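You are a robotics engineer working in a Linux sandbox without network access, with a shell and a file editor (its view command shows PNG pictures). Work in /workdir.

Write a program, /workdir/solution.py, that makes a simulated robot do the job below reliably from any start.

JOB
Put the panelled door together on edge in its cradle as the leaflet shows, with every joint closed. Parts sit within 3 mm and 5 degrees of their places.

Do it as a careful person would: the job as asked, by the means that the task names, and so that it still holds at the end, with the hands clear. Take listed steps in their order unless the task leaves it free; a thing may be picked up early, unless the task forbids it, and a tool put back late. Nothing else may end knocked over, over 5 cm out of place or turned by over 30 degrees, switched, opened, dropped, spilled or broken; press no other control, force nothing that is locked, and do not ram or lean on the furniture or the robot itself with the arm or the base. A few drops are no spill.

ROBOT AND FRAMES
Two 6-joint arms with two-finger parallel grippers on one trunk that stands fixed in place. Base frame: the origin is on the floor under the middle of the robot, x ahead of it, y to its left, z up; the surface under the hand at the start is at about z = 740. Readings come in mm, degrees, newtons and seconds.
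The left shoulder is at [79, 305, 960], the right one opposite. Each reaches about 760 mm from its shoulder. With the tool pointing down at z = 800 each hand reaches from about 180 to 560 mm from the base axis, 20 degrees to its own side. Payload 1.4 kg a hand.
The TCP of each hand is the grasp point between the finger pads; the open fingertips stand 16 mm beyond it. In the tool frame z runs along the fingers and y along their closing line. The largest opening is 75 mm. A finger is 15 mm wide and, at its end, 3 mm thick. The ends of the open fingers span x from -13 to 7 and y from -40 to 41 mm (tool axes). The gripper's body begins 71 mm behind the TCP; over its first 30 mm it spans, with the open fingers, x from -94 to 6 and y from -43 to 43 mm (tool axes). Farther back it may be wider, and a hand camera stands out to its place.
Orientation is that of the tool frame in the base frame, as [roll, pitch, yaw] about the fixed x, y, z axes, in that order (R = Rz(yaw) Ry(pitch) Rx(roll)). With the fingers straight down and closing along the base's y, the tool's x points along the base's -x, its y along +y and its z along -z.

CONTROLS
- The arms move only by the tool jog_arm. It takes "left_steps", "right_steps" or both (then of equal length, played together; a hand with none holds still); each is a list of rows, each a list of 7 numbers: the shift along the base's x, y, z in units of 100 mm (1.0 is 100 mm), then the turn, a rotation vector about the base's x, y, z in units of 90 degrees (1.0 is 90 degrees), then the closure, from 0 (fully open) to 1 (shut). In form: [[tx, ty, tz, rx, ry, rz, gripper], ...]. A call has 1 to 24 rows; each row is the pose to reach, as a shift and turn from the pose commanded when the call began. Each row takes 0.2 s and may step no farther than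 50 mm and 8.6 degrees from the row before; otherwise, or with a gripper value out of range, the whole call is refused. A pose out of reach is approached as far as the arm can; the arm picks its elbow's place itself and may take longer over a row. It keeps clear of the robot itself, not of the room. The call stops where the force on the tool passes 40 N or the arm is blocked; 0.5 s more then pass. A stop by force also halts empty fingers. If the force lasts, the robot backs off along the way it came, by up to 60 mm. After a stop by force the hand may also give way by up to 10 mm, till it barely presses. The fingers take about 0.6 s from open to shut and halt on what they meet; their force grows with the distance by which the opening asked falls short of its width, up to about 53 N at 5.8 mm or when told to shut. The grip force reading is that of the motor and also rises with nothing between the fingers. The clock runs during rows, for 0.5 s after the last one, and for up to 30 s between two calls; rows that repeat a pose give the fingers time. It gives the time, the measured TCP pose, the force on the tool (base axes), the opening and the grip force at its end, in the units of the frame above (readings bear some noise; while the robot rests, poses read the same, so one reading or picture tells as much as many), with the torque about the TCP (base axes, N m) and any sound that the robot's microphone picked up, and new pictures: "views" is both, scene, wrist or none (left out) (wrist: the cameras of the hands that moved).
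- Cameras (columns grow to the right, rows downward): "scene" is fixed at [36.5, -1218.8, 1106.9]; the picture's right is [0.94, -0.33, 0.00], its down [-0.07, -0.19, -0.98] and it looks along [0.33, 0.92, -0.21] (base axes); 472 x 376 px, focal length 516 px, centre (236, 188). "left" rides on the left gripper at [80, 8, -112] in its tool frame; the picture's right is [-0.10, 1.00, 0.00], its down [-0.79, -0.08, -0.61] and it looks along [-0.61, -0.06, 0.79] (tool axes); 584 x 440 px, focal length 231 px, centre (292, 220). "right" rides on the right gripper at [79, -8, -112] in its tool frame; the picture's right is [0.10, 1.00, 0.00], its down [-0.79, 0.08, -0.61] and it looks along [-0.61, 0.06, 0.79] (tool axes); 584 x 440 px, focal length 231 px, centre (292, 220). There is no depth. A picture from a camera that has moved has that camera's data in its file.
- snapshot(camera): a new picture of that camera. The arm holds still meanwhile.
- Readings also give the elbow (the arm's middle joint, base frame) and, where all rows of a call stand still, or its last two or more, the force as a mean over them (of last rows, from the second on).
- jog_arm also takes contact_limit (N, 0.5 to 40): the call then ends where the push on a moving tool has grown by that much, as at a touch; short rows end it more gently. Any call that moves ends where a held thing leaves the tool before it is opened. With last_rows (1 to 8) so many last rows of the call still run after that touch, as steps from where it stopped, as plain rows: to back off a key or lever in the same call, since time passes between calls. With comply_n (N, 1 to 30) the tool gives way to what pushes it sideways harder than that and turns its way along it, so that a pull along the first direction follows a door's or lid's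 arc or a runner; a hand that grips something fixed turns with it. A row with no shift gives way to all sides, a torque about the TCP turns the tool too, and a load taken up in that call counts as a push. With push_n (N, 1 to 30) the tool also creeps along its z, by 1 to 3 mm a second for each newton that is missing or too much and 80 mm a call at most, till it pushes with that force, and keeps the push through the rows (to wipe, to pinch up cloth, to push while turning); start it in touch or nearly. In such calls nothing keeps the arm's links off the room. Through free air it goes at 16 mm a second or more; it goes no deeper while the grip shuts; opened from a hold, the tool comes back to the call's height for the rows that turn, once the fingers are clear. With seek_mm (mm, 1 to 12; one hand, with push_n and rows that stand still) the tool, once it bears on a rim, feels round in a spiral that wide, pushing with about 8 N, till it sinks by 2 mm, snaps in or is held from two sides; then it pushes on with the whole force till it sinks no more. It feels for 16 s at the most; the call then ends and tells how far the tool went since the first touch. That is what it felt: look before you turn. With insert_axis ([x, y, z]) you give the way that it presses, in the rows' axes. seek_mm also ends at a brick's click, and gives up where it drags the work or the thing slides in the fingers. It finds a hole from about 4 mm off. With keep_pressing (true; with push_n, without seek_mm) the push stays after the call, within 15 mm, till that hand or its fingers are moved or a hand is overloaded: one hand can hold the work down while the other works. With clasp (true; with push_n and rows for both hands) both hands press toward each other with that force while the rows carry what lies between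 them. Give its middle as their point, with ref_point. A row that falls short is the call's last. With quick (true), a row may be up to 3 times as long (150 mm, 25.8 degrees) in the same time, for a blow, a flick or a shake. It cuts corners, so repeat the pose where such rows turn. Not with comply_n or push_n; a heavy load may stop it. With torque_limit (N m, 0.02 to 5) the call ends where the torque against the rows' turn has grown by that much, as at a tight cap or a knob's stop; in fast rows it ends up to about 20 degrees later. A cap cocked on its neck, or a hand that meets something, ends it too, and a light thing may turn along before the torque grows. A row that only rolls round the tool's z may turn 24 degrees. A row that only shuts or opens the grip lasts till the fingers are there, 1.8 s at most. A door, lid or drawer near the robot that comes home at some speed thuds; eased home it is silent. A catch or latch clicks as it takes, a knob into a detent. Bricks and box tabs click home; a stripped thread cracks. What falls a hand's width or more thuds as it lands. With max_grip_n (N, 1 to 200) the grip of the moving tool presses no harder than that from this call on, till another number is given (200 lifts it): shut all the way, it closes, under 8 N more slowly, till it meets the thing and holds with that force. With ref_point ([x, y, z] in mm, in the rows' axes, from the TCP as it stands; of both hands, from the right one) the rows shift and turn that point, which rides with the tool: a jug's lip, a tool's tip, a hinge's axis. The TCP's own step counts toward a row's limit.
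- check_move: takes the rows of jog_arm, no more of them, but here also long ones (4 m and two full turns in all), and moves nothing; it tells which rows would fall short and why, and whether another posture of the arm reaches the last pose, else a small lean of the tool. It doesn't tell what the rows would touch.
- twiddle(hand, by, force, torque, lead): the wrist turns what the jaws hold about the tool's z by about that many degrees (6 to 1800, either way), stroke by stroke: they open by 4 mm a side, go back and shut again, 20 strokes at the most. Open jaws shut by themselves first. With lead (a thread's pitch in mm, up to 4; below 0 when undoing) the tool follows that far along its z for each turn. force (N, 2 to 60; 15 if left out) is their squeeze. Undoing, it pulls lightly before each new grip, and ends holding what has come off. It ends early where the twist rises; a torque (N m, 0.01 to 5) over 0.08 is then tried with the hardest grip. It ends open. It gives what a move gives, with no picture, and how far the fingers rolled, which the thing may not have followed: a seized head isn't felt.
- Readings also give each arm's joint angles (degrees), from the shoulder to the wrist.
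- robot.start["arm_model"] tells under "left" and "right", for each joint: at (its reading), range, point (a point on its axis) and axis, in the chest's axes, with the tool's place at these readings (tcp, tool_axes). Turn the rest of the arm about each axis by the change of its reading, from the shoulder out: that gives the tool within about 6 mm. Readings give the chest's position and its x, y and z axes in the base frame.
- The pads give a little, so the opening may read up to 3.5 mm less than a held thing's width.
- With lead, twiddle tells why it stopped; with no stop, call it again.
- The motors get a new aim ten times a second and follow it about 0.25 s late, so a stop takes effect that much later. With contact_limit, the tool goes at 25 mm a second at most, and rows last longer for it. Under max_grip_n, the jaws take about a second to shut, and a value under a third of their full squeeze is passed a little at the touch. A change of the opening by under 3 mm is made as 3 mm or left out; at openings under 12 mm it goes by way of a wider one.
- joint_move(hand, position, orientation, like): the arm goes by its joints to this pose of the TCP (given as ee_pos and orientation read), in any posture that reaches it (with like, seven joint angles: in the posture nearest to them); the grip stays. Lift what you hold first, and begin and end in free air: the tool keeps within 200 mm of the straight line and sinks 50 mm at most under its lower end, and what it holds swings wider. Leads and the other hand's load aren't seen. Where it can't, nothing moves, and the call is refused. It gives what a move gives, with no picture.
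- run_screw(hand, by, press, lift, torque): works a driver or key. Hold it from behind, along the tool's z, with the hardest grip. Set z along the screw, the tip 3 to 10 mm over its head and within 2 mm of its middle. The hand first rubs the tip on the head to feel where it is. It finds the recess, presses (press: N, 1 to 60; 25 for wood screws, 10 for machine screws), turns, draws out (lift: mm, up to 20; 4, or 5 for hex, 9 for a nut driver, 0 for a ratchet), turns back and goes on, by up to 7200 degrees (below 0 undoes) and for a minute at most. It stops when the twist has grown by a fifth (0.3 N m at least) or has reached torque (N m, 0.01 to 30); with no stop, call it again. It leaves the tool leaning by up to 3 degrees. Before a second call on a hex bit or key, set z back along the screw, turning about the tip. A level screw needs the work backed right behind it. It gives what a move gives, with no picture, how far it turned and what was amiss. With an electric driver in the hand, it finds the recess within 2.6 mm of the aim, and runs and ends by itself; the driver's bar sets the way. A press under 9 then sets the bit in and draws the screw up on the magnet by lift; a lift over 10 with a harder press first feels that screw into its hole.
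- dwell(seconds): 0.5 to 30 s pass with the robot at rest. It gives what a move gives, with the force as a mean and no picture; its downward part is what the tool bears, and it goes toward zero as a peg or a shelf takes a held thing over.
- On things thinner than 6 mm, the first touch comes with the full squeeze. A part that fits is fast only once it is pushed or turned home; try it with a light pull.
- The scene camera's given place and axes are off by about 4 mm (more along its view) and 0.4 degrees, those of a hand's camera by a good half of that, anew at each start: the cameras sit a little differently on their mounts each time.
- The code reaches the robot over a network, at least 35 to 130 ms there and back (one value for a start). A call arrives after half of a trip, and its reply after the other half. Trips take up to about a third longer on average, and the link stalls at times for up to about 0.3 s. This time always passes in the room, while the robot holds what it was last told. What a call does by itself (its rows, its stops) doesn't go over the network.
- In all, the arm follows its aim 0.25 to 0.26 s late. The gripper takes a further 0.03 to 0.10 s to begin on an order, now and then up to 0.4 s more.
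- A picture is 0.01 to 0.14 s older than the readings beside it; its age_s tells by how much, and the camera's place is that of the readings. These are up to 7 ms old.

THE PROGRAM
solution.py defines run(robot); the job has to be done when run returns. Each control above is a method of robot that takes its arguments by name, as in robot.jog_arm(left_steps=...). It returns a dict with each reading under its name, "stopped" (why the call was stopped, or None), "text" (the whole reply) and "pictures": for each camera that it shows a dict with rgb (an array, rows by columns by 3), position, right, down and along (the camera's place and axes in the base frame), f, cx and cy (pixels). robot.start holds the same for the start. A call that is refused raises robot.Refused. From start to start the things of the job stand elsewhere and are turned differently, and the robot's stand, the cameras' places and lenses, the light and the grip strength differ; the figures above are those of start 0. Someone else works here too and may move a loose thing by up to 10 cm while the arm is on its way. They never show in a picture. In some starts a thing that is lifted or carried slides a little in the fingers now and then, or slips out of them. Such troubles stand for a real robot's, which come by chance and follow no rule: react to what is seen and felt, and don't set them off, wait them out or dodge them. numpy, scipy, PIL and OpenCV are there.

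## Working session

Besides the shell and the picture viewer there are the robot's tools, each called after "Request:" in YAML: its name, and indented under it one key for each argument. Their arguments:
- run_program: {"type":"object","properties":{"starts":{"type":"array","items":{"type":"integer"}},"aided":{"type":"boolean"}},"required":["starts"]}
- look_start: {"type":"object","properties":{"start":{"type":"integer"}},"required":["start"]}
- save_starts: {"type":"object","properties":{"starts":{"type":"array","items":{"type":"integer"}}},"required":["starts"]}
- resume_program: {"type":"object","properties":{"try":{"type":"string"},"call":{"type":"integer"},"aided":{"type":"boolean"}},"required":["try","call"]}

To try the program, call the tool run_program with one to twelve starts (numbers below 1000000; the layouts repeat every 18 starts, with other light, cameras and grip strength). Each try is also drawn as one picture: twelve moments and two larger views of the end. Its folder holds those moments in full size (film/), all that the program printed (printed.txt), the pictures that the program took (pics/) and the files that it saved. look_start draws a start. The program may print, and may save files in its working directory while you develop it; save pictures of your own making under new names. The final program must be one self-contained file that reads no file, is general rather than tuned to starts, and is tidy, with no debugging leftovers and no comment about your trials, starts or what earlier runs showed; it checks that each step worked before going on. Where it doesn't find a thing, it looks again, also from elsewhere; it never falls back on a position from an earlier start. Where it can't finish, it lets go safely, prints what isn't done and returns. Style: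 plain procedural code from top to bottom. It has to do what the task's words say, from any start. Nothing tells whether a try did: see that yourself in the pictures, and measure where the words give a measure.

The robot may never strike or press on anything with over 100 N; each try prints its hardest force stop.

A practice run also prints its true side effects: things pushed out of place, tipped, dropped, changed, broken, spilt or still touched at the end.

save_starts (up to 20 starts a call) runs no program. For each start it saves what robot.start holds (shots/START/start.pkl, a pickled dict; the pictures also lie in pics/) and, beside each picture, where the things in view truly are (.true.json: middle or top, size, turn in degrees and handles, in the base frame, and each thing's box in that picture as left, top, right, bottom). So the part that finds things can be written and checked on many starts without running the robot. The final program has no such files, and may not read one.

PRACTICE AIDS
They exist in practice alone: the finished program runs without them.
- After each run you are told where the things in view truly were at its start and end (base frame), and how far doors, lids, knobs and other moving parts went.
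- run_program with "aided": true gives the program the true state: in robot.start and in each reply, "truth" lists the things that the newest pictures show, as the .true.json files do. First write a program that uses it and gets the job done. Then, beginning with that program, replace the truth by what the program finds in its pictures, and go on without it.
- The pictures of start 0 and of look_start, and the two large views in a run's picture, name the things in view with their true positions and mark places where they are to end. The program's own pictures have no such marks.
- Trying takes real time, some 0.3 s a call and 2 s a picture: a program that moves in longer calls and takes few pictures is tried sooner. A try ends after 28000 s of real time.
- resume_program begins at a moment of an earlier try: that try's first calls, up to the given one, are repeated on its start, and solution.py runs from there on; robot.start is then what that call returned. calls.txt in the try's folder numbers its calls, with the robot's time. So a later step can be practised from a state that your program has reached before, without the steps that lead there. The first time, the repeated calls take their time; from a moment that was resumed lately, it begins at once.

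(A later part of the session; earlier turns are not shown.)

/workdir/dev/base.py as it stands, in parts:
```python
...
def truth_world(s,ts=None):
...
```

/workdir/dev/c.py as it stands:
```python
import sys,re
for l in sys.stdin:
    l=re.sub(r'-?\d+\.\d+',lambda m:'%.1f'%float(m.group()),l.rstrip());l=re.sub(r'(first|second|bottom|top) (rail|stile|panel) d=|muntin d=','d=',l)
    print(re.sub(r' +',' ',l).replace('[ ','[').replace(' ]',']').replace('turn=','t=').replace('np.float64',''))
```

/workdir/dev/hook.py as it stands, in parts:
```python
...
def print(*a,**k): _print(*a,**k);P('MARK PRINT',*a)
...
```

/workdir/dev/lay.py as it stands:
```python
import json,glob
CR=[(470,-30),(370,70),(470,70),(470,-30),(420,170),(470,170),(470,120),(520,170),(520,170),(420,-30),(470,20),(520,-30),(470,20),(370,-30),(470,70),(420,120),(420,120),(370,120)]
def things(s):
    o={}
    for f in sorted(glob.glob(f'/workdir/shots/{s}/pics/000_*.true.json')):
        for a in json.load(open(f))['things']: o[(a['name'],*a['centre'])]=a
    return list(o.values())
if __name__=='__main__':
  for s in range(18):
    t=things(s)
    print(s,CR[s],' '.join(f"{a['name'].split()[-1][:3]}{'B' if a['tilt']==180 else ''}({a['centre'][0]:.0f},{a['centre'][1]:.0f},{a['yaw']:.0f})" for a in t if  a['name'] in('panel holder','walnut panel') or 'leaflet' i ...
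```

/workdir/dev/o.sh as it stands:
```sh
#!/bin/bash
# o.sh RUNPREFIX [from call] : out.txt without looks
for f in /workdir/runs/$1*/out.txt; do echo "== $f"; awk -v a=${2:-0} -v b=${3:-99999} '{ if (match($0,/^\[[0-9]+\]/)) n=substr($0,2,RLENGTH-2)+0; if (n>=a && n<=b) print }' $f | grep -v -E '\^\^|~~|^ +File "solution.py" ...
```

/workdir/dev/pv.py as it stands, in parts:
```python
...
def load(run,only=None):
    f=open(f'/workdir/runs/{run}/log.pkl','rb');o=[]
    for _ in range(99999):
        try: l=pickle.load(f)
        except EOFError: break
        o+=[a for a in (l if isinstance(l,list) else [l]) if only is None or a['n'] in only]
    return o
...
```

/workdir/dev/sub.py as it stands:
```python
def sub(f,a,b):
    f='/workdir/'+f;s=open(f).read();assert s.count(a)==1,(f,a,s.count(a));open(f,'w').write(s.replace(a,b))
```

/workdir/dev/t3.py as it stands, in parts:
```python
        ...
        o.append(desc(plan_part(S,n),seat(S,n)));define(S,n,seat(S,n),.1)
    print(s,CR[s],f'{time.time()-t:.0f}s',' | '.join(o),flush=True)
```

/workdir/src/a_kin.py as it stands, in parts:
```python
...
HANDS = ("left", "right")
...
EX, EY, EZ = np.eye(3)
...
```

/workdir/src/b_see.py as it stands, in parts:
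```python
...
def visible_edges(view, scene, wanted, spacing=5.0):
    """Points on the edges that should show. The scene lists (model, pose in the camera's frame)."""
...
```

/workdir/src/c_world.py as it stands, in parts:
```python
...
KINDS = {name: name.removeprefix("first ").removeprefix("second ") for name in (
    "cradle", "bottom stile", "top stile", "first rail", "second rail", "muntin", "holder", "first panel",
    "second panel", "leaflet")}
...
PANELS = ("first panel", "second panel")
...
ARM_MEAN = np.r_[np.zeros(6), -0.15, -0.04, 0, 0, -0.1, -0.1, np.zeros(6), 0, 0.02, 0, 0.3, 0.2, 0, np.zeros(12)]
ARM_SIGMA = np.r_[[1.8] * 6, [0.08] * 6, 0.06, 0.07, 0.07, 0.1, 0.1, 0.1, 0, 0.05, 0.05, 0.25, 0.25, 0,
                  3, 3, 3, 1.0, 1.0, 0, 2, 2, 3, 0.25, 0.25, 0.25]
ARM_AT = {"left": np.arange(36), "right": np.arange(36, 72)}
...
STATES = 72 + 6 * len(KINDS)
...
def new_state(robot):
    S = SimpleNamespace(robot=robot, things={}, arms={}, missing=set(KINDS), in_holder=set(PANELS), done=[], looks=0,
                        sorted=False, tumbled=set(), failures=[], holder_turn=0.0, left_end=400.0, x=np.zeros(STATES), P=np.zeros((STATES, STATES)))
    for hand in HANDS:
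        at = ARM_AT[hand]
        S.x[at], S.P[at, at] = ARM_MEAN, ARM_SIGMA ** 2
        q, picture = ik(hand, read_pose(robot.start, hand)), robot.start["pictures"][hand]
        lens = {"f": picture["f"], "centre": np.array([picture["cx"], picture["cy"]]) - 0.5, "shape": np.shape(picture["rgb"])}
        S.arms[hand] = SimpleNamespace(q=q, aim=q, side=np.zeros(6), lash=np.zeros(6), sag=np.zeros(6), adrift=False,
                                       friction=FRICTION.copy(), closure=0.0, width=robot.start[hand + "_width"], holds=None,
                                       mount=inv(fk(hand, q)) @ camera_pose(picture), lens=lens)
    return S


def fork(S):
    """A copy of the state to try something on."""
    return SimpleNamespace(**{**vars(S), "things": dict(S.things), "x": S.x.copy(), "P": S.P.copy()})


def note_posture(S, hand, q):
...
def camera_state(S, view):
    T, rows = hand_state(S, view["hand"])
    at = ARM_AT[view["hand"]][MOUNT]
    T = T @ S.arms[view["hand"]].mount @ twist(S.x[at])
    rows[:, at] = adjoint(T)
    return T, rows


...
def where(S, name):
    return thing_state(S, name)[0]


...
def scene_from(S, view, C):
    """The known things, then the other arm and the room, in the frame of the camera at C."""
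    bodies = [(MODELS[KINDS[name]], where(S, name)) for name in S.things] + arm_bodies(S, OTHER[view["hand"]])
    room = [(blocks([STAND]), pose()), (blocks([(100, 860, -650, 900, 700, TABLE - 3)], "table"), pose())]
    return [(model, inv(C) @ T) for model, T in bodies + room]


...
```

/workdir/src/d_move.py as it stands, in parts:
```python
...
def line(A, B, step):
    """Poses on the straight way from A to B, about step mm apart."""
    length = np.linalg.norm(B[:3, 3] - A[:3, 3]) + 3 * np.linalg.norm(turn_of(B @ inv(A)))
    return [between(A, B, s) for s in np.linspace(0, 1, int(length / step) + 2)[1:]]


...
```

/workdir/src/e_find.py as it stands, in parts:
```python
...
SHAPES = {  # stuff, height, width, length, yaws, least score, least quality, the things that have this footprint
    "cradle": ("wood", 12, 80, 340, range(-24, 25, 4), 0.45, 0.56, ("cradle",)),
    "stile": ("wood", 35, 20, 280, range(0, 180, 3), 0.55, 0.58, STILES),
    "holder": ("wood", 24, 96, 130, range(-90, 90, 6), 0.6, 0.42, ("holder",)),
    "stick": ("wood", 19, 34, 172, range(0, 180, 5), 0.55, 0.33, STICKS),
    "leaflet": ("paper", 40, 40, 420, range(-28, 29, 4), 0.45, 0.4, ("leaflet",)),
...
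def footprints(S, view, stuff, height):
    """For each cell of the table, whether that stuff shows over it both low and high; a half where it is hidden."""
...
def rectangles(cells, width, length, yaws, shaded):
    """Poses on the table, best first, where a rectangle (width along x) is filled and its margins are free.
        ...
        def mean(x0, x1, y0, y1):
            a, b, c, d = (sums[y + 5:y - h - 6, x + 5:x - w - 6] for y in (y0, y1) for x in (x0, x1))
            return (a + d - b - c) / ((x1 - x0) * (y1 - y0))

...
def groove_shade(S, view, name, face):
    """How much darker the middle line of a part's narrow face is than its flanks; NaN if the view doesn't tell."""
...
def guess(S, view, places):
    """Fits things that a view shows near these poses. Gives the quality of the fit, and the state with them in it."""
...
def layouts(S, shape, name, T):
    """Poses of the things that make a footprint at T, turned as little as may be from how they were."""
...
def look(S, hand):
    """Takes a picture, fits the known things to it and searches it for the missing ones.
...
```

```bash
cd /workdir && cat dev/t25.py; cat dev/pv.py | head -60; LOOK=1 dev/o.sh 032_start42 0 40 | LOOK=1 python3 dev/c.py | cut -c1-220 | head -50
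```

```text
# replay looks of a run with the present code : t25.py RUN calls
exec(open('/workdir/dev/pv.py').read().split("if __name__")[0])
L={l['n']:l for l in load(sys.argv[1])};ims=[]
for k in sys.argv[2].split(','):
    l=L[int(k)];S=SimpleNamespace(**pickle.loads(l['S']))
    S.robot=SimpleNamespace(snapshot=lambda camera:l['reply'])
    b={n:where(S,n) for n in S.things};t=time.time();v=look(S,l['args']['camera'])
    print(k,f'{time.time()-t:.2f}',{n:(a,round(q,2)) for n,(a,q) in v['seen'].items()},v['lost'])
    for n in b:
        d=inv(b[n])@where(S,n)
        if np.abs(d[:3,3]).max()>2: print('   ',n,d[:3,3],turn_of(d))
    ims.append(overlay(S,v,s=1))
sheet(ims,3,'/workdir/dev/s.png')
# pv.py RUN call,call,... [cols] [scale] [crop u0,v0,u1,v1 in upright picture] : pictures with overlay
exec(open('/workdir/dev/base.py').read())
def load(run,only=None):
    f=open(f'/workdir/runs/{run}/log.pkl','rb');o=[]
    for _ in range(99999):
        try: l=pickle.load(f)
        except EOFError: break
        o+=[a for a in (l if isinstance(l,list) else [l]) if only is None or a['n'] in only]
    return o
def state(l,key='after'):
    S=SimpleNamespace(**pickle.loads(l.get(key) or l['S']))
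    S.robot=SimpleNamespace(start={'pictures':l['reply']['pictures']},snapshot=lambda camera:l['reply'])
    return S,take_view(S,l['args']['camera'])
if __name__=='__main__':
    L={l["n"]:l for l in load(sys.argv[1])};ims=[];sc=float(sys.argv[4]) if len(sys.argv)>4 else 1
    for k in sys.argv[2].split(','):
        raw=k.endswith('r');l=L[int(k.rstrip('r'))];S,v=state(l)
        im=overlay(S,v,s=sc) if not raw else np.ascontiguousarray(cv2.resize((255*(v['rgb']/255)**.8).astype('u1'),None,fx=sc,fy=sc,interpolation=cv2.INTER_CUBIC)[::-1,::-1])
        if len(sys.argv)>5: a,b,c,d=[int(float(t)*sc) for t in sys.argv[5].split(',')];im=np.ascontiguousarray(im[b:d,a:c])
        cv2.putText(im,k,(5,20),0,.7,(255,255,0),2);ims.append(im)
    sheet(ims,int(sys.argv[3]) if len(sys.argv)>3 else 3,'/workdir/dev/s.png')
== /workdir/runs/032_start42/out.txt
[4] look left
[6] look left cradle:224/0.6 topile:104/0.9
[8] look left cradle:236/0.5 topile:56/0.8 firail:81/0.5
[10] look left cradle:102/0.8 topile:119/0.9 LOST second rail,first rail
[13] look right cradle:92/0.8 secail:75/0.6
[15] look right cradle:144/0.8 firail:48/0.4 secail:90/0.5 holder:42/0.9 firnel:35/0.5 secnel:8/0.6 LOST muntin
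[17] look right cradle:219/0.8 topile:57/0.7 firail:55/0.3 secail:37/0.5 holder:51/0.8 firnel:30/0.7 secnel:45/0.7
[19] look right cradle:120/0.7 topile:81/0.8 firail:13/0.4 secail:53/0.5 holder:38/0.9 firnel:18/0.8 secnel:20/0.9
[22] look left cradle:147/0.6 topile:65/0.6 firail:58/0.4
[24] look left cradle:130/0.4 topile:91/0.9 firail:60/0.5
[26] look left cradle:86/0.6 topile:64/0.9 firail:80/0.5 holder:66/0.5 firnel:78/0.4 secnel:60/0.3
[28] look left cradle:192/0.6 topile:91/0.8 firail:40/0.4 secail:112/0.5 holder:46/0.5 muntin:28/0.3 LOST first panel,second panel
[31] look right secail:42/0.8 holder:36/0.8 firnel:8/0.2 secnel:16/0.7 muntin:49/0.6
[33] look right secail:30/0.5 holder:63/0.9 firnel:48/0.4 secnel:59/0.5 muntin:47/0.3
[35] look right cradle:34/0.9 holder:73/0.8 firnel:44/0.7 secnel:57/0.7
[37] look right cradle:201/0.8 firail:57/0.4 secail:69/0.3 holder:35/0.7 firnel:9/0.7 secnel:22/0.8 muntin:96/0.4
[40] look left cradle:123/0.8 topile:64/0.8 firail:21/0.6 holder:41/0.6 firnel:52/0.5 secnel:43/0.4 LOST second rail
```

```bash
cd /workdir && python3 dev/pv.py 032_start42 6,8,24,26,28,37 3 1
```

```text
(no output)
```

View /workdir/dev/s.png

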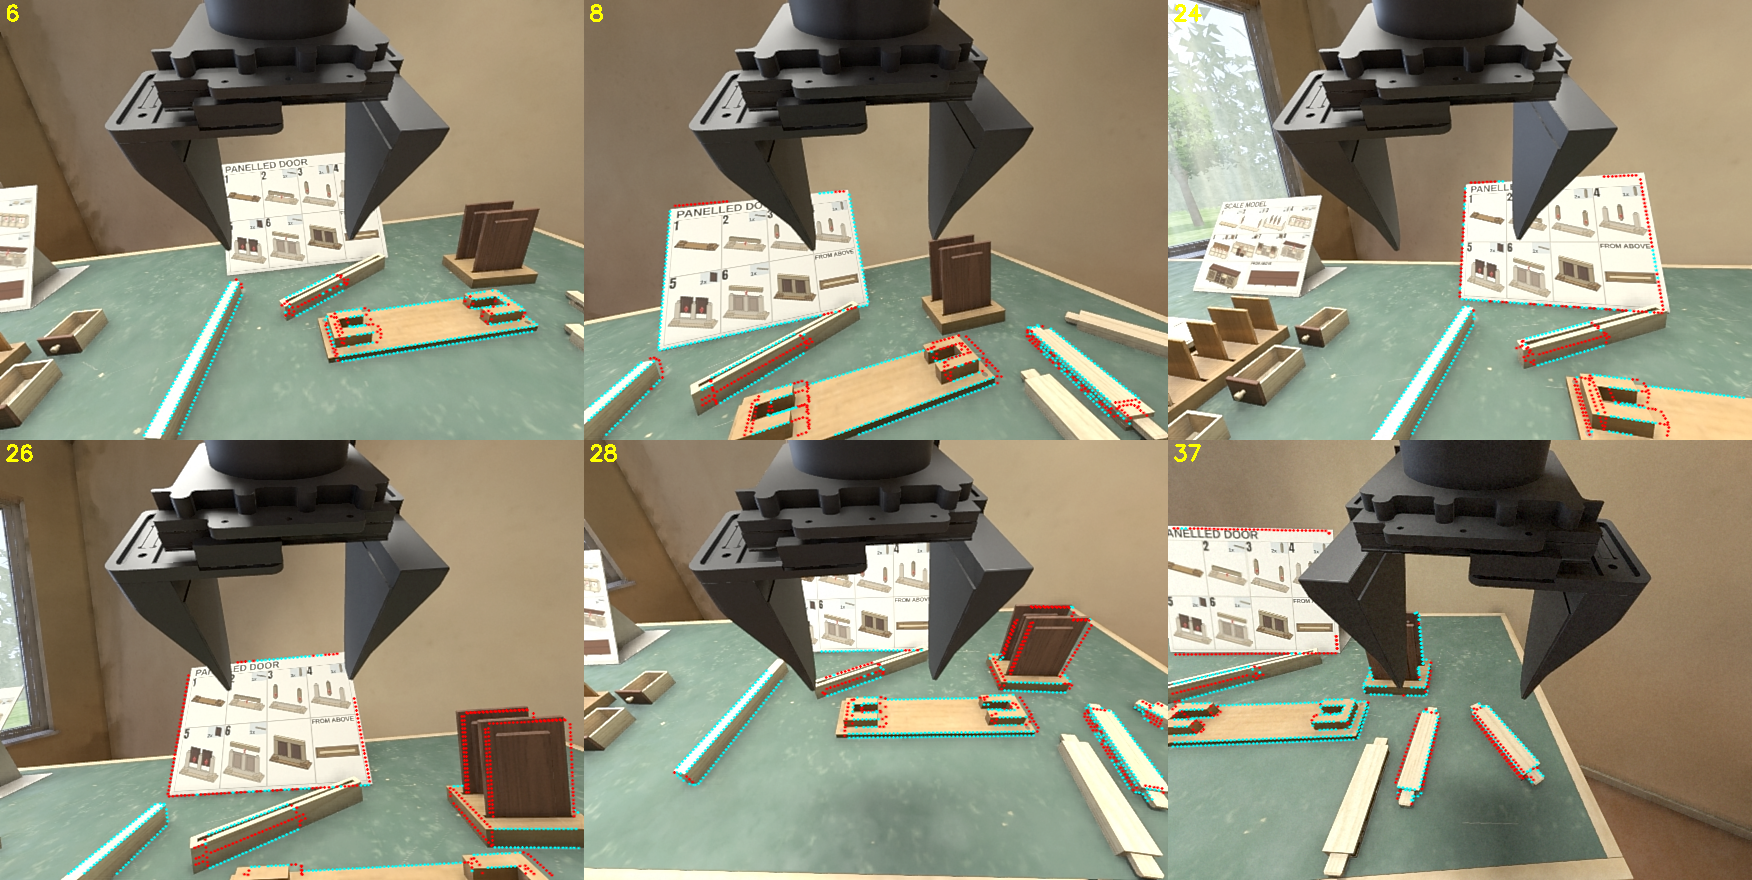

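```bash
cd /workdir && cat dev/base.py | head -70; cat dev/hook.py | head -60; ls runs/032_start42; ls runs | tr '\n' ' '
```

```text
import pickle,json,sys,time,glob,os
sys.path.insert(0,'/workdir/dev');from sheet import sheet
from lay import CR,things
for _f in sorted(glob.glob('/workdir/src/*.py')): exec(compile(open(_f).read(),_f,'exec'))
np.set_printoptions(precision=2,suppress=True,linewidth=200)
def truth_world(s,ts=None):
    W={'cradle':pose(None,(*CR[s%18],740))};n={'rail':0,'panel':0};A=rot(-90*EZ)
    for t in ts or things(s%18):
        R=rot(t['yaw']*EZ);c=t['centre']
        if t['name']=='ash stile': W['top stile' if t['tilt']>90 else 'bottom stile']=pose(R@A,c)
        if t['name']=='ash muntin': W['muntin']=pose(R@rot(90*EX)@A,c)
        if t['name']=='ash rail':
            T=pose(R@rot(90*EX)@A,c)
            if T[1,1]<0: T=T@pose(rot(180*EZ))
            W[('first','second')[n['rail']]+' rail']=T;n['rail']+=1
        if t['name']=='walnut panel': W[('first','second')[n['panel']]+' panel']=pose(R@A,c);n['panel']+=1
    if 'second panel' in W:
        a,b=W['first panel'],W['second panel'];W['holder']=pose(a[:3,:3],(*(a[:2,3]+b[:2,3])/2,740))
    return W
def overlay(S,view,names=None,s=2,gam=.8):
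    C=camera_state(S,view)[0];order=list(S.things)
    ed=visible_edges(view,scene_from(S,view,C),[order.index(n) for n in names or order],4)
    im=cv2.resize((255*(view['rgb']/255)**gam).astype('u1'),None,fx=s,fy=s,interpolation=cv2.INTER_CUBIC)
    if len(ed['uv']):
        pl,st=edge_profiles(view,ed,4);q=nearest_edges(pl,st,.9)[1][:,(pl.shape[1]-1)//2]
        for uv,k in zip(ed['uv'],q): cv2.circle(im,tuple(np.round(((uv+.5)*s-.5)*16).astype(int)),12,(0,255,255) if k>.3 else (255,0,0),-1,cv2.LINE_AA,4)
    return np.ascontiguousarray(im[::-1,::-1])


import pickle as _pickle, copy as _copy, traceback as _tb
np.set_printoptions(precision=2,suppress=True,linewidth=200)
_LOG=[];_G=SimpleNamespace(out=None,calls=0,checks=0,t=0,cpu0=0,S=None)
def P(*a):
    if _G.out is None: _G.out=open('out.txt','w')
    _print(f'[{_G.calls}]',*a,file=_G.out,flush=True)
def _dump(S):
    d={k:v for k,v in vars(S).items() if k!='robot'}
    return _pickle.dumps(d)
class _Spy:
    def __init__(s,r): s.r=r;s.start=r.start;s.Refused=r.Refused
    def __getattr__(s,n):
        f=getattr(s.r,n)
        if n=='check_move':
            def c(**k):
                r=f(**k);_G.checks+=1
                if 'short' in r['text']: P('CHECK',r['text'][:150])
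                return r
            return c
        def g(**k):
            st=_dump(_G.S) if _G.S is not None else None
            r=f(**k);_G.calls+=1;_G.t=r.get('t',_G.t)
            if st is not None and not r.get('pictures'): st=_pickle.dumps({a:b for a,b in _pickle.loads(st).items() if a!='P'})
            if len(_LOG)>0: _pickle.dump(_LOG.pop(),_G.log)
            if n!='snapshot': _G.last=r
            _LOG.append(dict(n=_G.calls,name=n,args=k,reply=r,S=st))
            if r.get('stopped'): P('STOPPED',r['stopped'])
            return r
        return g
def _mark(S,tag):
    P('MARK',tag,f't={_G.t} cpu={_time.process_time()-_G.cpu0:.0f} real={_time.monotonic()-_G.t0:.0f} checks={_G.checks}')
    open(f'state_{_G.calls}.pkl','wb').write(_dump(S))
_run0=run;_new0=new_state
def new_state(robot):
    if _STATE is not None: _G.calls=_STATE[0];_G.S=SimpleNamespace(robot=robot,**_pickle.loads(_STATE[1]))
    else: _G.S=_new0(robot)
    return _G.S
def run(robot):
    _watchdog(2000);_G.log=open('log.pkl','wb');_G.cpu0=_time.process_time();_G.t0=_time.monotonic();_G.verbose=0
    try: _run0(_Spy(robot))
    except BaseException as e:
        P(_tb.format_exc());print('EXC',repr(e)[:200])
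    _mark(_G.S,'end')
    _pickle.dump(_LOG.pop(),_G.log);_G.log.close()
    _sig.alarm(0)
_look0=look
def look(S,hand):
    v=_look0(S,hand)
    P('look',hand,' '.join(f"{n[:3]}{n[-3:]}:{a}/{b:.2f}" for n,(a,b) in v['seen'].items()),'LOST '+','.join(v['lost']) if v['lost'] else '')
    _LOG[-1]['after']=_dump(S)
    return v
_refit0=refit
def refit(S,view,name,*a):
    T=where(S,name);b=view['seen'].get(name);_refit0(S,view,name,*a)
    if view['seen'].get(name) is not b: P('REFIT',name,'%.2f>%.2f'%(b[1] if b else 0,view['seen'][name][1]),(inv(T)@where(S,name))[:3,3].round(1),turn_of(inv(T)@where(S,name)).round(1))
_move0=move
def move(S,hand,Q):
    _move0(S,hand,Q);a=S.arms[hand]
calls.txt
film
film.png
log.pkl
out.txt
pics
printed.txt
solution.py
state_498.pkl
002_start1 003_start0 004_start13 004_start31 005_start13 005_start31 006_start2 007_start0 008_start19 008_start20 008_start22 008_start25 008_start27 008_start28 008_start29 008_start31 008_start32 008_start35 009_start22 009_start28 009_start31 009_start35 010_start31 010_start35 011_start35 012_start35 013_start11 014_start35 015_start35 016_start35 017_start11 018_start35 019_start35 020_start35 021_start35 022_start0 023_start0 024_start19 024_start31 025_start19 025_start31 026_start19 026_start31 027_start31 028_start31 030_start36 030_start44 030_start49 030_start50 031_start36 031_start37 031_start39 031_start44 031_start49 031_start50 032_start38 032_start40 032_start41 032_start42 032_start43 032_start45 032_start46 032_start47 032_start52 032_start55 032_start62 032_start67 
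```

Request:
save_starts:
  starts: [19,20,22,25,27,28,29,31,32,35,36,37,38,39,40,41,42,43,44,45]

```text
shots/19: start.pkl, pics/000_scene.true.json, pics/000_right.true.json, pics/000_left.true.json
shots/20: start.pkl, pics/000_scene.true.json, pics/000_right.true.json, pics/000_left.true.json
shots/22: start.pkl, pics/000_scene.true.json, pics/000_right.true.json, pics/000_left.true.json
shots/25: start.pkl, pics/000_scene.true.json, pics/000_right.true.json, pics/000_left.true.json
shots/27: start.pkl, pics/000_scene.true.json, pics/000_right.true.json, pics/000_left.true.json
shots/28: start.pkl, pics/000_scene.true.json, pics/000_right.true.json, pics/000_left.true.json
shots/29: start.pkl, pics/000_scene.true.json, pics/000_right.true.json, pics/000_left.true.json
shots/31: start.pkl, pics/000_scene.true.json, pics/000_right.true.json, pics/000_left.true.json
shots/32: start.pkl, pics/000_scene.true.json, pics/000_right.true.json, pics/000_left.true.json
shots/35: start.pkl, pics/000_scene.true.json, pics/000_right.true.json, pics/000_left.true.json
shots/36: start.pkl, pics/000_scene.true.json, pics/000_right.true.json, pics/000_left.true.json
shots/37: start.pkl, pics/000_scene.true.json, pics/000_right.true.json, pics/000_left.true.json
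shots/38: start.pkl, pics/000_scene.true.json, pics/000_right.true.json, pics/000_left.true.json
shots/39: start.pkl, pics/000_scene.true.json, pics/000_right.true.json, pics/000_left.true.json
shots/40: start.pkl, pics/000_scene.true.json, pics/000_right.true.json, pics/000_left.true.json
shots/41: start.pkl, pics/000_scene.true.json, pics/000_right.true.json, pics/000_left.true.json
shots/42: start.pkl, pics/000_scene.true.json, pics/000_right.true.json, pics/000_left.true.json
shots/43: start.pkl, pics/000_scene.true.json, pics/000_right.true.json, pics/000_left.true.json
shots/44: start.pkl, pics/000_scene.true.json, pics/000_right.true.json, pics/000_left.true.json
shots/45: start.pkl, pics/000_scene.true.json, pics/000_right.true.json, pics/000_left.true.json
```

Request:
save_starts:
  starts: [46,47,49,50,52,55,62,67]

```text
shots/46: start.pkl, pics/000_scene.true.json, pics/000_right.true.json, pics/000_left.true.json
shots/47: start.pkl, pics/000_scene.true.json, pics/000_right.true.json, pics/000_left.true.json
shots/49: start.pkl, pics/000_scene.true.json, pics/000_right.true.json, pics/000_left.true.json
shots/50: start.pkl, pics/000_scene.true.json, pics/000_right.true.json, pics/000_left.true.json
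shots/52: start.pkl, pics/000_scene.true.json, pics/000_right.true.json, pics/000_left.true.json
shots/55: start.pkl, pics/000_scene.true.json, pics/000_right.true.json, pics/000_left.true.json
shots/62: start.pkl, pics/000_scene.true.json, pics/000_right.true.json, pics/000_left.true.json
shots/67: start.pkl, pics/000_scene.true.json, pics/000_right.true.json, pics/000_left.true.json
```

```bash
cd /workdir && cat dev/lay.py; ls shots | tr '\n' ' '
```

```text
import json,glob
CR=[(470,-30),(370,70),(470,70),(470,-30),(420,170),(470,170),(470,120),(520,170),(520,170),(420,-30),(470,20),(520,-30),(470,20),(370,-30),(470,70),(420,120),(420,120),(370,120)]
def things(s):
    o={}
    for f in sorted(glob.glob(f'/workdir/shots/{s}/pics/000_*.true.json')):
        for a in json.load(open(f))['things']: o[(a['name'],*a['centre'])]=a
    return list(o.values())
if __name__=='__main__':
  for s in range(18):
    t=things(s)
    print(s,CR[s],' '.join(f"{a['name'].split()[-1][:3]}{'B' if a['tilt']==180 else ''}({a['centre'][0]:.0f},{a['centre'][1]:.0f},{a['yaw']:.0f})" for a in t if  a['name'] in('panel holder','walnut panel') or 'leaflet' in a['name']))
0 1 10 11 12 13 14 15 16 17 19 2 20 22 25 27 28 29 3 31 32 35 36 37 38 39 4 40 41 42 43 44 45 46 47 49 5 50 52 55 6 62 67 7 8 9 
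```

```bash
cd /workdir && cat > dev/t42.py <<'EOF'
from lay import *
import sys
for s in map(int,sys.argv[1].split(',')):
    print(s,s%18,' '.join(f"{a['name'].split()[-1][:3]}{'B' if a['tilt']>90 else ''}({a['centre'][0]:.0f},{a['centre'][1]:.0f},{a['yaw']:.0f})" for a in sorted(things(s),key=lambda a:(a['name'],a['centre'][1])) if a['name'].startswith(('ash','walnut p','panel h','door c','cradle'))))
EOF
cd dev && python3 t42.py 6,42,8,44,62,11,29,47,4,22,40,13,31,49,67; python3 -c "
from lay import *
for a in things(42): print(a['name'],a['centre'],a.get('size'),a['yaw'])"
```

```text
6 6 mun(402,-163,-101) rai(415,-301,-62) rai(337,-86,-96) sti(596,226,116) stiB(488,479,-11) pan(610,-105,-94) pan(558,-101,-94)
42 6 mun(402,-163,-101) rai(415,-301,-62) rai(337,-86,-96) sti(596,226,116) stiB(488,479,-11) hol(584,-103,-94) pan(610,-105,-94) pan(558,-101,-94)
8 8 mun(405,-114,-93) rai(437,-208,-78) rai(503,-47,-94) sti(388,136,104) stiB(541,555,0) pan(640,-187,-116) pan(593,-165,-116)
44 8 mun(405,-114,-93) rai(437,-207,-78) rai(503,-47,-94) sti(388,136,104) stiB(541,555,0) pan(640,-187,-116) pan(593,-164,-116)
62 8 mun(405,-114,-93) rai(437,-208,-78) rai(503,-47,-94) sti(388,136,104) stiB(541,555,0) hol(616,-176,-116) pan(640,-187,-116) pan(593,-165,-116)
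11 11 mun(436,-362,-72) rai(473,-474,-83) rai(404,-217,-122) sti(391,85,-122) stiB(497,291,-6) hol(632,-360,-84) pan(606,-362,-84) pan(658,-357,-84)
29 11 mun(436,-362,-72) rai(473,-474,-83) rai(404,-217,-122) sti(391,85,-122) stiB(497,291,-6) hol(632,-360,-84) pan(606,-362,-84) pan(658,-357,-84)
47 11 mun(436,-362,-72) rai(473,-474,-83) rai(404,-217,-122) sti(391,85,-122) stiB(497,291,-6) hol(632,-360,-84) pan(606,-362,-84) pan(658,-357,-84)
4 4 mun(360,-124,-93) rai(348,-222,-75) rai(302,-63,-94) sti(388,395,-7) stiB(391,483,8) pan(561,-132,-118) pan(516,-107,-118)
22 4 mun(360,-124,-93) rai(348,-222,-75) rai(302,-63,-94) sti(388,395,-7) stiB(391,483,8) pan(562,-131,-118) pan(516,-107,-118)
40 4 mun(360,-124,-93) rai(348,-222,-75) rai(302,-63,-94) sti(388,395,-7) stiB(391,483,8) pan(561,-132,-118) pan(516,-107,-118)
13 13 mun(275,-330,-90) rai(258,-442,-78) rai(267,-245,-100) sti(306,219,-165) stiB(354,339,-3) hol(450,-311,-76) pan(425,-317,-76) pan(476,-305,-76)
31 13 mun(275,-330,-90) rai(258,-442,-78) rai(267,-245,-100) sti(306,219,-165) stiB(354,339,-3) hol(450,-311,-76) pan(425,-317,-76) pan(476,-305,-76)
49 13 mun(274,-330,-90) rai(258,-443,-78) rai(267,-245,-100) sti(306,219,-165) stiB(354,339,-3) pan(425,-318,-76) pan(476,-305,-76)
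67 13 mun(274,-330,-90) rai(258,-443,-78) rai(267,-245,-100) sti(306,219,-165) stiB(354,339,-3) hol(450,-311,-76) pan(425,-318,-76) pan(476,-305,-76)
ash stile [596.0, 226.0, 758.0] [280.0, 20.0, 36.0] 116.0
ash stile [488.0, 479.0, 758.0] [280.0, 20.0, 36.0] -11.0
ash rail [337.0, -86.0, 750.0] [36.0, 20.0, 174.0] -96.0
ash rail [415.0, -301.0, 750.0] [36.0, 20.0, 174.0] -62.0
ash muntin [402.0, -163.0, 750.0] [32.0, 20.0, 174.0] -101.0
walnut panel [558.0, -101.0, 823.0] [100.0, 11.0, 150.0] -94.0
walnut panel [610.0, -105.0, 823.0] [100.0, 11.0, 150.0] -94.0
panel holder [584.0, -103.0, 752.0] [130.0, 96.0, 25.0] -94.0
model drawer [326.0, 745.0, 760.0] [61.0, 82.0, 41.0] -87.0
model drawer [439.0, 745.0, 760.0] [61.0, 82.0, 41.0] -90.0
```

```bash
cd /workdir && nproc && cat > dev/mk_survey.py <<'EOF'
# collects the first 8 snapshots of each run
exec(open('/workdir/dev/pv.py').read().split("if __name__")[0])
os.makedirs('/workdir/dev/sv',exist_ok=True)
for d in sorted(glob.glob('/workdir/runs/0*')):
    run=os.path.basename(d);out=f'/workdir/dev/sv/{run}.pkl'
    if os.path.exists(out) or not os.path.exists(d+'/log.pkl') or int(run[:3])<8: continue
    f=open(d+'/log.pkl','rb');o=[]
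    for _ in range(400):
        try: l=pickle.load(f)
        except EOFError: break
        o+=(l if isinstance(l,list) else [l])
        if sum(a['name']=='snapshot' for a in o)>=8: break
    k=[i for i,a in enumerate(o) if a['name']=='snapshot'][:8]
    if len(k)<8 or o[0]['n']>1: print('skip',run);continue
    o=o[:k[-1]+1]
    S0=pickle.loads(o[k[0]]['S'])
    if S0.get('things'): print('skip2',run);continue
    pickle.dump([dict(name=a['name'],args=a['args'],reply=a['reply'],S=a['S'] if a['name']=='snapshot' else None,n=a['n']) for a in o],open(out,'wb'))
    print(run,len(o))
EOF
python3 dev/mk_survey.py | tr '\n' ';'; du -sh dev/sv
```

```text
2
008_start19 19;008_start20 19;008_start22 19;008_start25 19;008_start27 19;008_start28 20;008_start29 19;008_start31 19;008_start32 19;008_start35 19;009_start22 19;009_start28 19;009_start31 19;009_start35 19;025_start19 19;025_start31 19;026_start19 19;026_start31 19;skip 027_start31;skip 028_start31;030_start36 19;030_start44 19;030_start49 19;030_start50 19;031_start36 19;031_start37 19;031_start39 20;031_start44 19;031_start49 19;031_start50 19;032_start38 19;032_start40 19;032_start41 19;032_start42 19;032_start43 19;032_start45 19;032_start46 19;032_start47 19;032_start52 19;032_start55 19;032_start62 19;032_start67 19;281M	dev/sv
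```

```bash
cd /workdir && cat > dev/sv.py <<'EOF'
# replays surveys: sv.py PATTERN  -> per run summary ; candidates in dev/cand_*.pkl
exec(open('/workdir/dev/base.py').read())
def replay(run,hook=None):
    L=[a for a in pickle.load(open(f'/workdir/dev/sv/{run}.pkl','rb')) if a['name']=='snapshot']
    S0=pickle.loads(L[0]['S']);S=SimpleNamespace(**{**S0,'sorted':False,'tumbled':set(),'failures':[],'holder_turn':0.0})
    S.x=np.zeros(STATES);S.P=np.zeros((STATES,STATES));S.missing=set(KINDS)
    for h in HANDS: S.x[ARM_AT[h]],S.P[ARM_AT[h],ARM_AT[h]]=ARM_MEAN,ARM_SIGMA**2
    for l in L:
        A=pickle.loads(l['S'])['arms']
        for h in HANDS:
            note_posture(S,h,A[h].q)
            for k in('aim','side','lash','sag','width'): setattr(S.arms[h],k,getattr(A[h],k))
        S.robot=SimpleNamespace(snapshot=lambda camera:l['reply']);S.call=l['n']
        v=look(S,l['args']['camera'])
        if hook: hook(S,v,l)
    return S
def truth(run):
    return truth_world(int(run.split('start')[1])%18)
def label(W,shape,T):
    best=(999,0,'')
    for n in SHAPES[shape][-1]:
        if n not in W: continue
        ax=2 if shape=='stick' else 1
        d=np.linalg.norm((W[n]-T)[:2,3]);a=np.degrees(np.arccos(min(1,abs(W[n][:3,ax]@T[:3,ax]))))
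        best=min(best,(d,a,n))
    return best
def summary(run,S):
    W=truth(run);o=[]
    for n in KINDS:
        if n in PANELS or n=='leaflet': continue
        if n in S.missing: o.append(f'MISSING {n}');continue
        shape=next(s for s in SHAPES if n in SHAPES[s][-1]);d,a,m=label(W,shape,where(S,n))
        if d>30 or a>8 or (shape=='stile' and m!=n): o.append(f'BAD {n} {d:.0f} {a:.0f} {m}')
    if 'leaflet' in S.missing: o.append('noleaflet')
    return o
EOF
cat > dev/t43.py <<'EOF'
exec(open('/workdir/dev/sv.py').read())
C_=[]
def ring(S,view,name):
    C=camera_state(S,view)[0]
    e=visible_edges(view,scene_from(S,view,C),[list(S.things).index(name)],3.0)
    k=e['outward']!=0
    if k.sum()<5: return np.nan,np.nan
    out=[]
    for d in (3.5,-2):
        uv=(e['uv']+d*e['outward'][:,None]*e['across'])[k].astype(np.float32)[None]
        out.append(cv2.remap(view['wood'],uv,None,cv2.INTER_LINEAR).mean())
    return out
_d=discover
def discover(S,view):
    B=fork(S);B.missing=set(KINDS)-({'cradle'}&(set(S.things)-S.missing))
    for shape,(stuff,height,width,length,yaws,ls,lq,names) in SHAPES.items():
        if shape not in('stile','stick','holder'): continue
        for score,T in rectangles(footprints(B,view,stuff,height),width,length,yaws,shape in('holder','leaflet')):
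            f=[(*guess(B,view,layouts(B,shape,n,T)),n) for n in {KINDS[n]:n for n in names}.values()]
            q,tr,n=max(f,key=lambda a:a[0])
            P=where(tr,n);dist=np.linalg.norm(camera_state(tr,view)[0][:3,3]-P[:3,3])
            C_.append((RUN,S.call,shape,score,q,*ring(tr,view,n),dist,*label(W,shape,P),n,groove_shade(tr,view,n,EZ) if shape=='stile' else 0,P[:2,3]))
    _d(S,view)
runs=sorted(os.path.basename(p)[:-4] for p in glob.glob('/workdir/dev/sv/*.pkl'))[int(sys.argv[1])::2]
for RUN in runs:
    W=truth(RUN);t=time.time();S=replay(RUN);print(RUN,f'{time.time()-t:.0f}s',summary(RUN,S),flush=True)
pickle.dump(C_,open(f'/workdir/dev/cand_{sys.argv[1]}.pkl','wb'))
EOF
export OMP_NUM_THREADS=1 OPENBLAS_NUM_THREADS=1; (timeout 560 python3 dev/t43.py 0 > dev/a0.txt 2>&1 &  timeout 560 python3 dev/t43.py 1 > dev/a1.txt 2>&1; wait); cat dev/a0.txt dev/a1.txt | sort
```

```text
                                                                 ^^^^^^^^
                                                                 ^^^^^^^^
                                 ~~~~~~^^^^^
                                 ~~~~~~^^^^^
    W=truth(RUN);t=time.time();S=replay(RUN);print(RUN,f'{time.time()-t:.0f}s',summary(RUN,S),flush=True)
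    W=truth(RUN);t=time.time();S=replay(RUN);print(RUN,f'{time.time()-t:.0f}s',summary(RUN,S),flush=True)
    arm.lash = np.where(np.abs(q - arm.q) > 2, arm.side, np.clip(arm.lash + (q - arm.q) / 0.16, -1, 1))
    arm.lash = np.where(np.abs(q - arm.q) > 2, arm.side, np.clip(arm.lash + (q - arm.q) / 0.16, -1, 1))
  File "/workdir/dev/t43.py", line 26, in <module>
  File "/workdir/dev/t43.py", line 26, in <module>
  File "/workdir/src/c_world.py", line 73, in note_posture
  File "/workdir/src/c_world.py", line 73, in note_posture
  File "<string>", line 11, in replay
  File "<string>", line 11, in replay
AttributeError: 'types.SimpleNamespace' object has no attribute 'lash'
AttributeError: 'types.SimpleNamespace' object has no attribute 'lash'
Traceback (most recent call last):
Traceback (most recent call last):
```

```bash
cd /workdir && python3 - <<'EOF'
import pickle
from types import SimpleNamespace
L=[a for a in pickle.load(open('dev/sv/008_start19.pkl','rb')) if a['name']=='snapshot']
S=pickle.loads(L[0]['S']);print(S.keys());print(vars(S['arms']['left']).keys())
EOF
python3 - <<'EOF'
exec(open('/workdir/dev/sub.py').read())
sub('/workdir/dev/sv.py',"""    for l in L:
        A=pickle.loads(l['S'])['arms']
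""","""    for h in HANDS:
        a=S.arms[h];p=next(l for l in L if l['args']['camera']==h)['reply']['pictures'][h];a.lash=np.zeros(6)
        a.lens={"f": p["f"], "centre": np.array([p["cx"], p["cy"]]) - 0.5, "shape": np.shape(p["rgb"])}
    for l in L:
        A=pickle.loads(l['S'])['arms']
        for a in A.values():
            if not hasattr(a,'lash'): a.lash=a.side
""")
sub('/workdir/dev/sv.py',"'holder_turn':0.0}","'holder_turn':0.0,'left_end':400.,'in_holder':set(PANELS),'done':[]}")
EOF
export OMP_NUM_THREADS=1 OPENBLAS_NUM_THREADS=1; (timeout 560 python3 dev/t43.py 0 > dev/a0.txt 2>&1 &  timeout 560 python3 dev/t43.py 1 > dev/a1.txt 2>&1; wait); cat dev/a0.txt dev/a1.txt | sort
```

```text
dict_keys(['things', 'arms', 'done', 'x', 'P'])
dict_keys(['q', 'aim', 'side', 'sag', 'friction', 'closure', 'width', 'holds'])
                                                                 ^^^^^^^^
                                                                 ^^^^^^^^
                                 ~~~~~~^^^^^
                                 ~~~~~~^^^^^
    W=truth(RUN);t=time.time();S=replay(RUN);print(RUN,f'{time.time()-t:.0f}s',summary(RUN,S),flush=True)
    W=truth(RUN);t=time.time();S=replay(RUN);print(RUN,f'{time.time()-t:.0f}s',summary(RUN,S),flush=True)
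    arm.lash = np.where(np.abs(q - arm.q) > 2, arm.side, np.clip(arm.lash + (q - arm.q) / 0.16, -1, 1))
    arm.lash = np.where(np.abs(q - arm.q) > 2, arm.side, np.clip(arm.lash + (q - arm.q) / 0.16, -1, 1))
  File "/workdir/dev/t43.py", line 26, in <module>
  File "/workdir/dev/t43.py", line 26, in <module>
  File "/workdir/src/c_world.py", line 73, in note_posture
  File "/workdir/src/c_world.py", line 73, in note_posture
  File "<string>", line 11, in replay
  File "<string>", line 11, in replay
AttributeError: 'types.SimpleNamespace' object has no attribute 'lash'
AttributeError: 'types.SimpleNamespace' object has no attribute 'lash'
Traceback (most recent call last):
Traceback (most recent call last):Traceback (most recent call last):
  File "<stdin>", line 2, in <module>
  File "<string>", line 2, in sub
FileNotFoundError: [Errno 2] No such file or directory: '/workdir//workdir/dev/sv.py'
```

```bash
cd /workdir && python3 - <<'EOF'
s=open('dev/sv.py').read()
a=s.index("    S0=pickle.loads");b=s.index("        for h in HANDS:\n            note_posture")
s=s[:a]+"""    S=new_state(SimpleNamespace(start=pickle.load(open(f"/workdir/shots/{run.split('start')[1]}/start.pkl",'rb'))))
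    for l in L:
        A=pickle.loads(l['S'])['arms']
        for a in A.values():
            if not hasattr(a,'lash'): a.lash=a.side
"""+s[b:]
open('dev/sv.py','w').write(s)
EOF
export OMP_NUM_THREADS=1 OPENBLAS_NUM_THREADS=1; (timeout 560 python3 dev/t43.py 0 > dev/a0.txt 2>&1 &  timeout 560 python3 dev/t43.py 1 > dev/a1.txt 2>&1; wait); cat dev/a0.txt dev/a1.txt | sort
```

```text
008_start19 8s []
008_start20 8s []
008_start22 6s []
008_start25 8s []
008_start27 8s []
008_start28 8s ['MISSING top stile', 'BAD second rail 36 3 second rail', 'BAD holder 37 3 holder']
008_start29 8s []
008_start31 8s ['MISSING top stile', 'MISSING second rail']
008_start32 8s []
008_start35 8s ['MISSING bottom stile']
009_start22 6s ['BAD second rail 500 1 first rail']
009_start28 7s ['BAD second rail 33 3 second rail', 'BAD holder 33 3 holder']
009_start31 6s ['MISSING first rail', 'MISSING second rail', 'MISSING muntin']
009_start35 8s ['MISSING bottom stile']
025_start19 7s []
025_start31 7s []
026_start19 7s []
026_start31 7s ['MISSING second rail']
030_start36 7s []
030_start44 6s []
030_start49 9s []
030_start50 6s []
031_start36 8s []
031_start37 7s []
031_start39 9s ['noleaflet']
031_start44 7s []
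031_start49 8s ['MISSING muntin']
031_start50 6s []
032_start38 7s []
032_start40 6s []
032_start41 7s []
032_start42 9s ['MISSING bottom stile', 'BAD first rail 449 56 first rail']
032_start43 7s []
032_start45 7s []
032_start46 7s ['BAD second rail 32 3 second rail', 'BAD holder 31 3 holder']
032_start47 7s []
032_start52 6s []
032_start55 7s []
032_start62 7s ['BAD holder 3 90 holder']
032_start67 7s []
```

```bash
cd /workdir && cat > dev/t44.py <<'EOF'
import pickle,numpy as np,cv2
C=pickle.load(open('/workdir/dev/cand_0.pkl','rb'))+pickle.load(open('/workdir/dev/cand_1.pkl','rb'))
ims=[]
for shape in('stile','stick','holder'):
    c=[a for a in C if a[2]==shape];A=np.array([a[3:10] for a in c],float);good=(A[:,5]<45)&(A[:,6]<9)
    print(shape,len(c),good.sum());row=[]
    for (i,j,t,fx) in((0,1,'score/quality',1),(2,1,'ring/quality',1),(4,1,'dist/quality',1000)):
        im=np.full((340,520,3),255,'u1')
        for k in range(11):
            cv2.line(im,(10+50*k,0),(10+50*k,340),(225,)*3);cv2.line(im,(0,330-32*k),(520,330-32*k),(225,)*3)
        for a,g in zip(np.nan_to_num(A),good): cv2.circle(im,(int(10+500*a[i]/fx),int(330-320*a[j])),2,(0,150,0) if g else (0,0,255),-1)
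        cv2.putText(im,shape+' '+t,(5,15),0,.5,(0,0,0));row.append(im)
    ims.append(np.hstack(row))
cv2.imwrite('/workdir/dev/s.png',np.vstack(ims))
EOF
python3 dev/t44.py
```

```text
stile 398 283
stick 869 433
holder 1189 163
```

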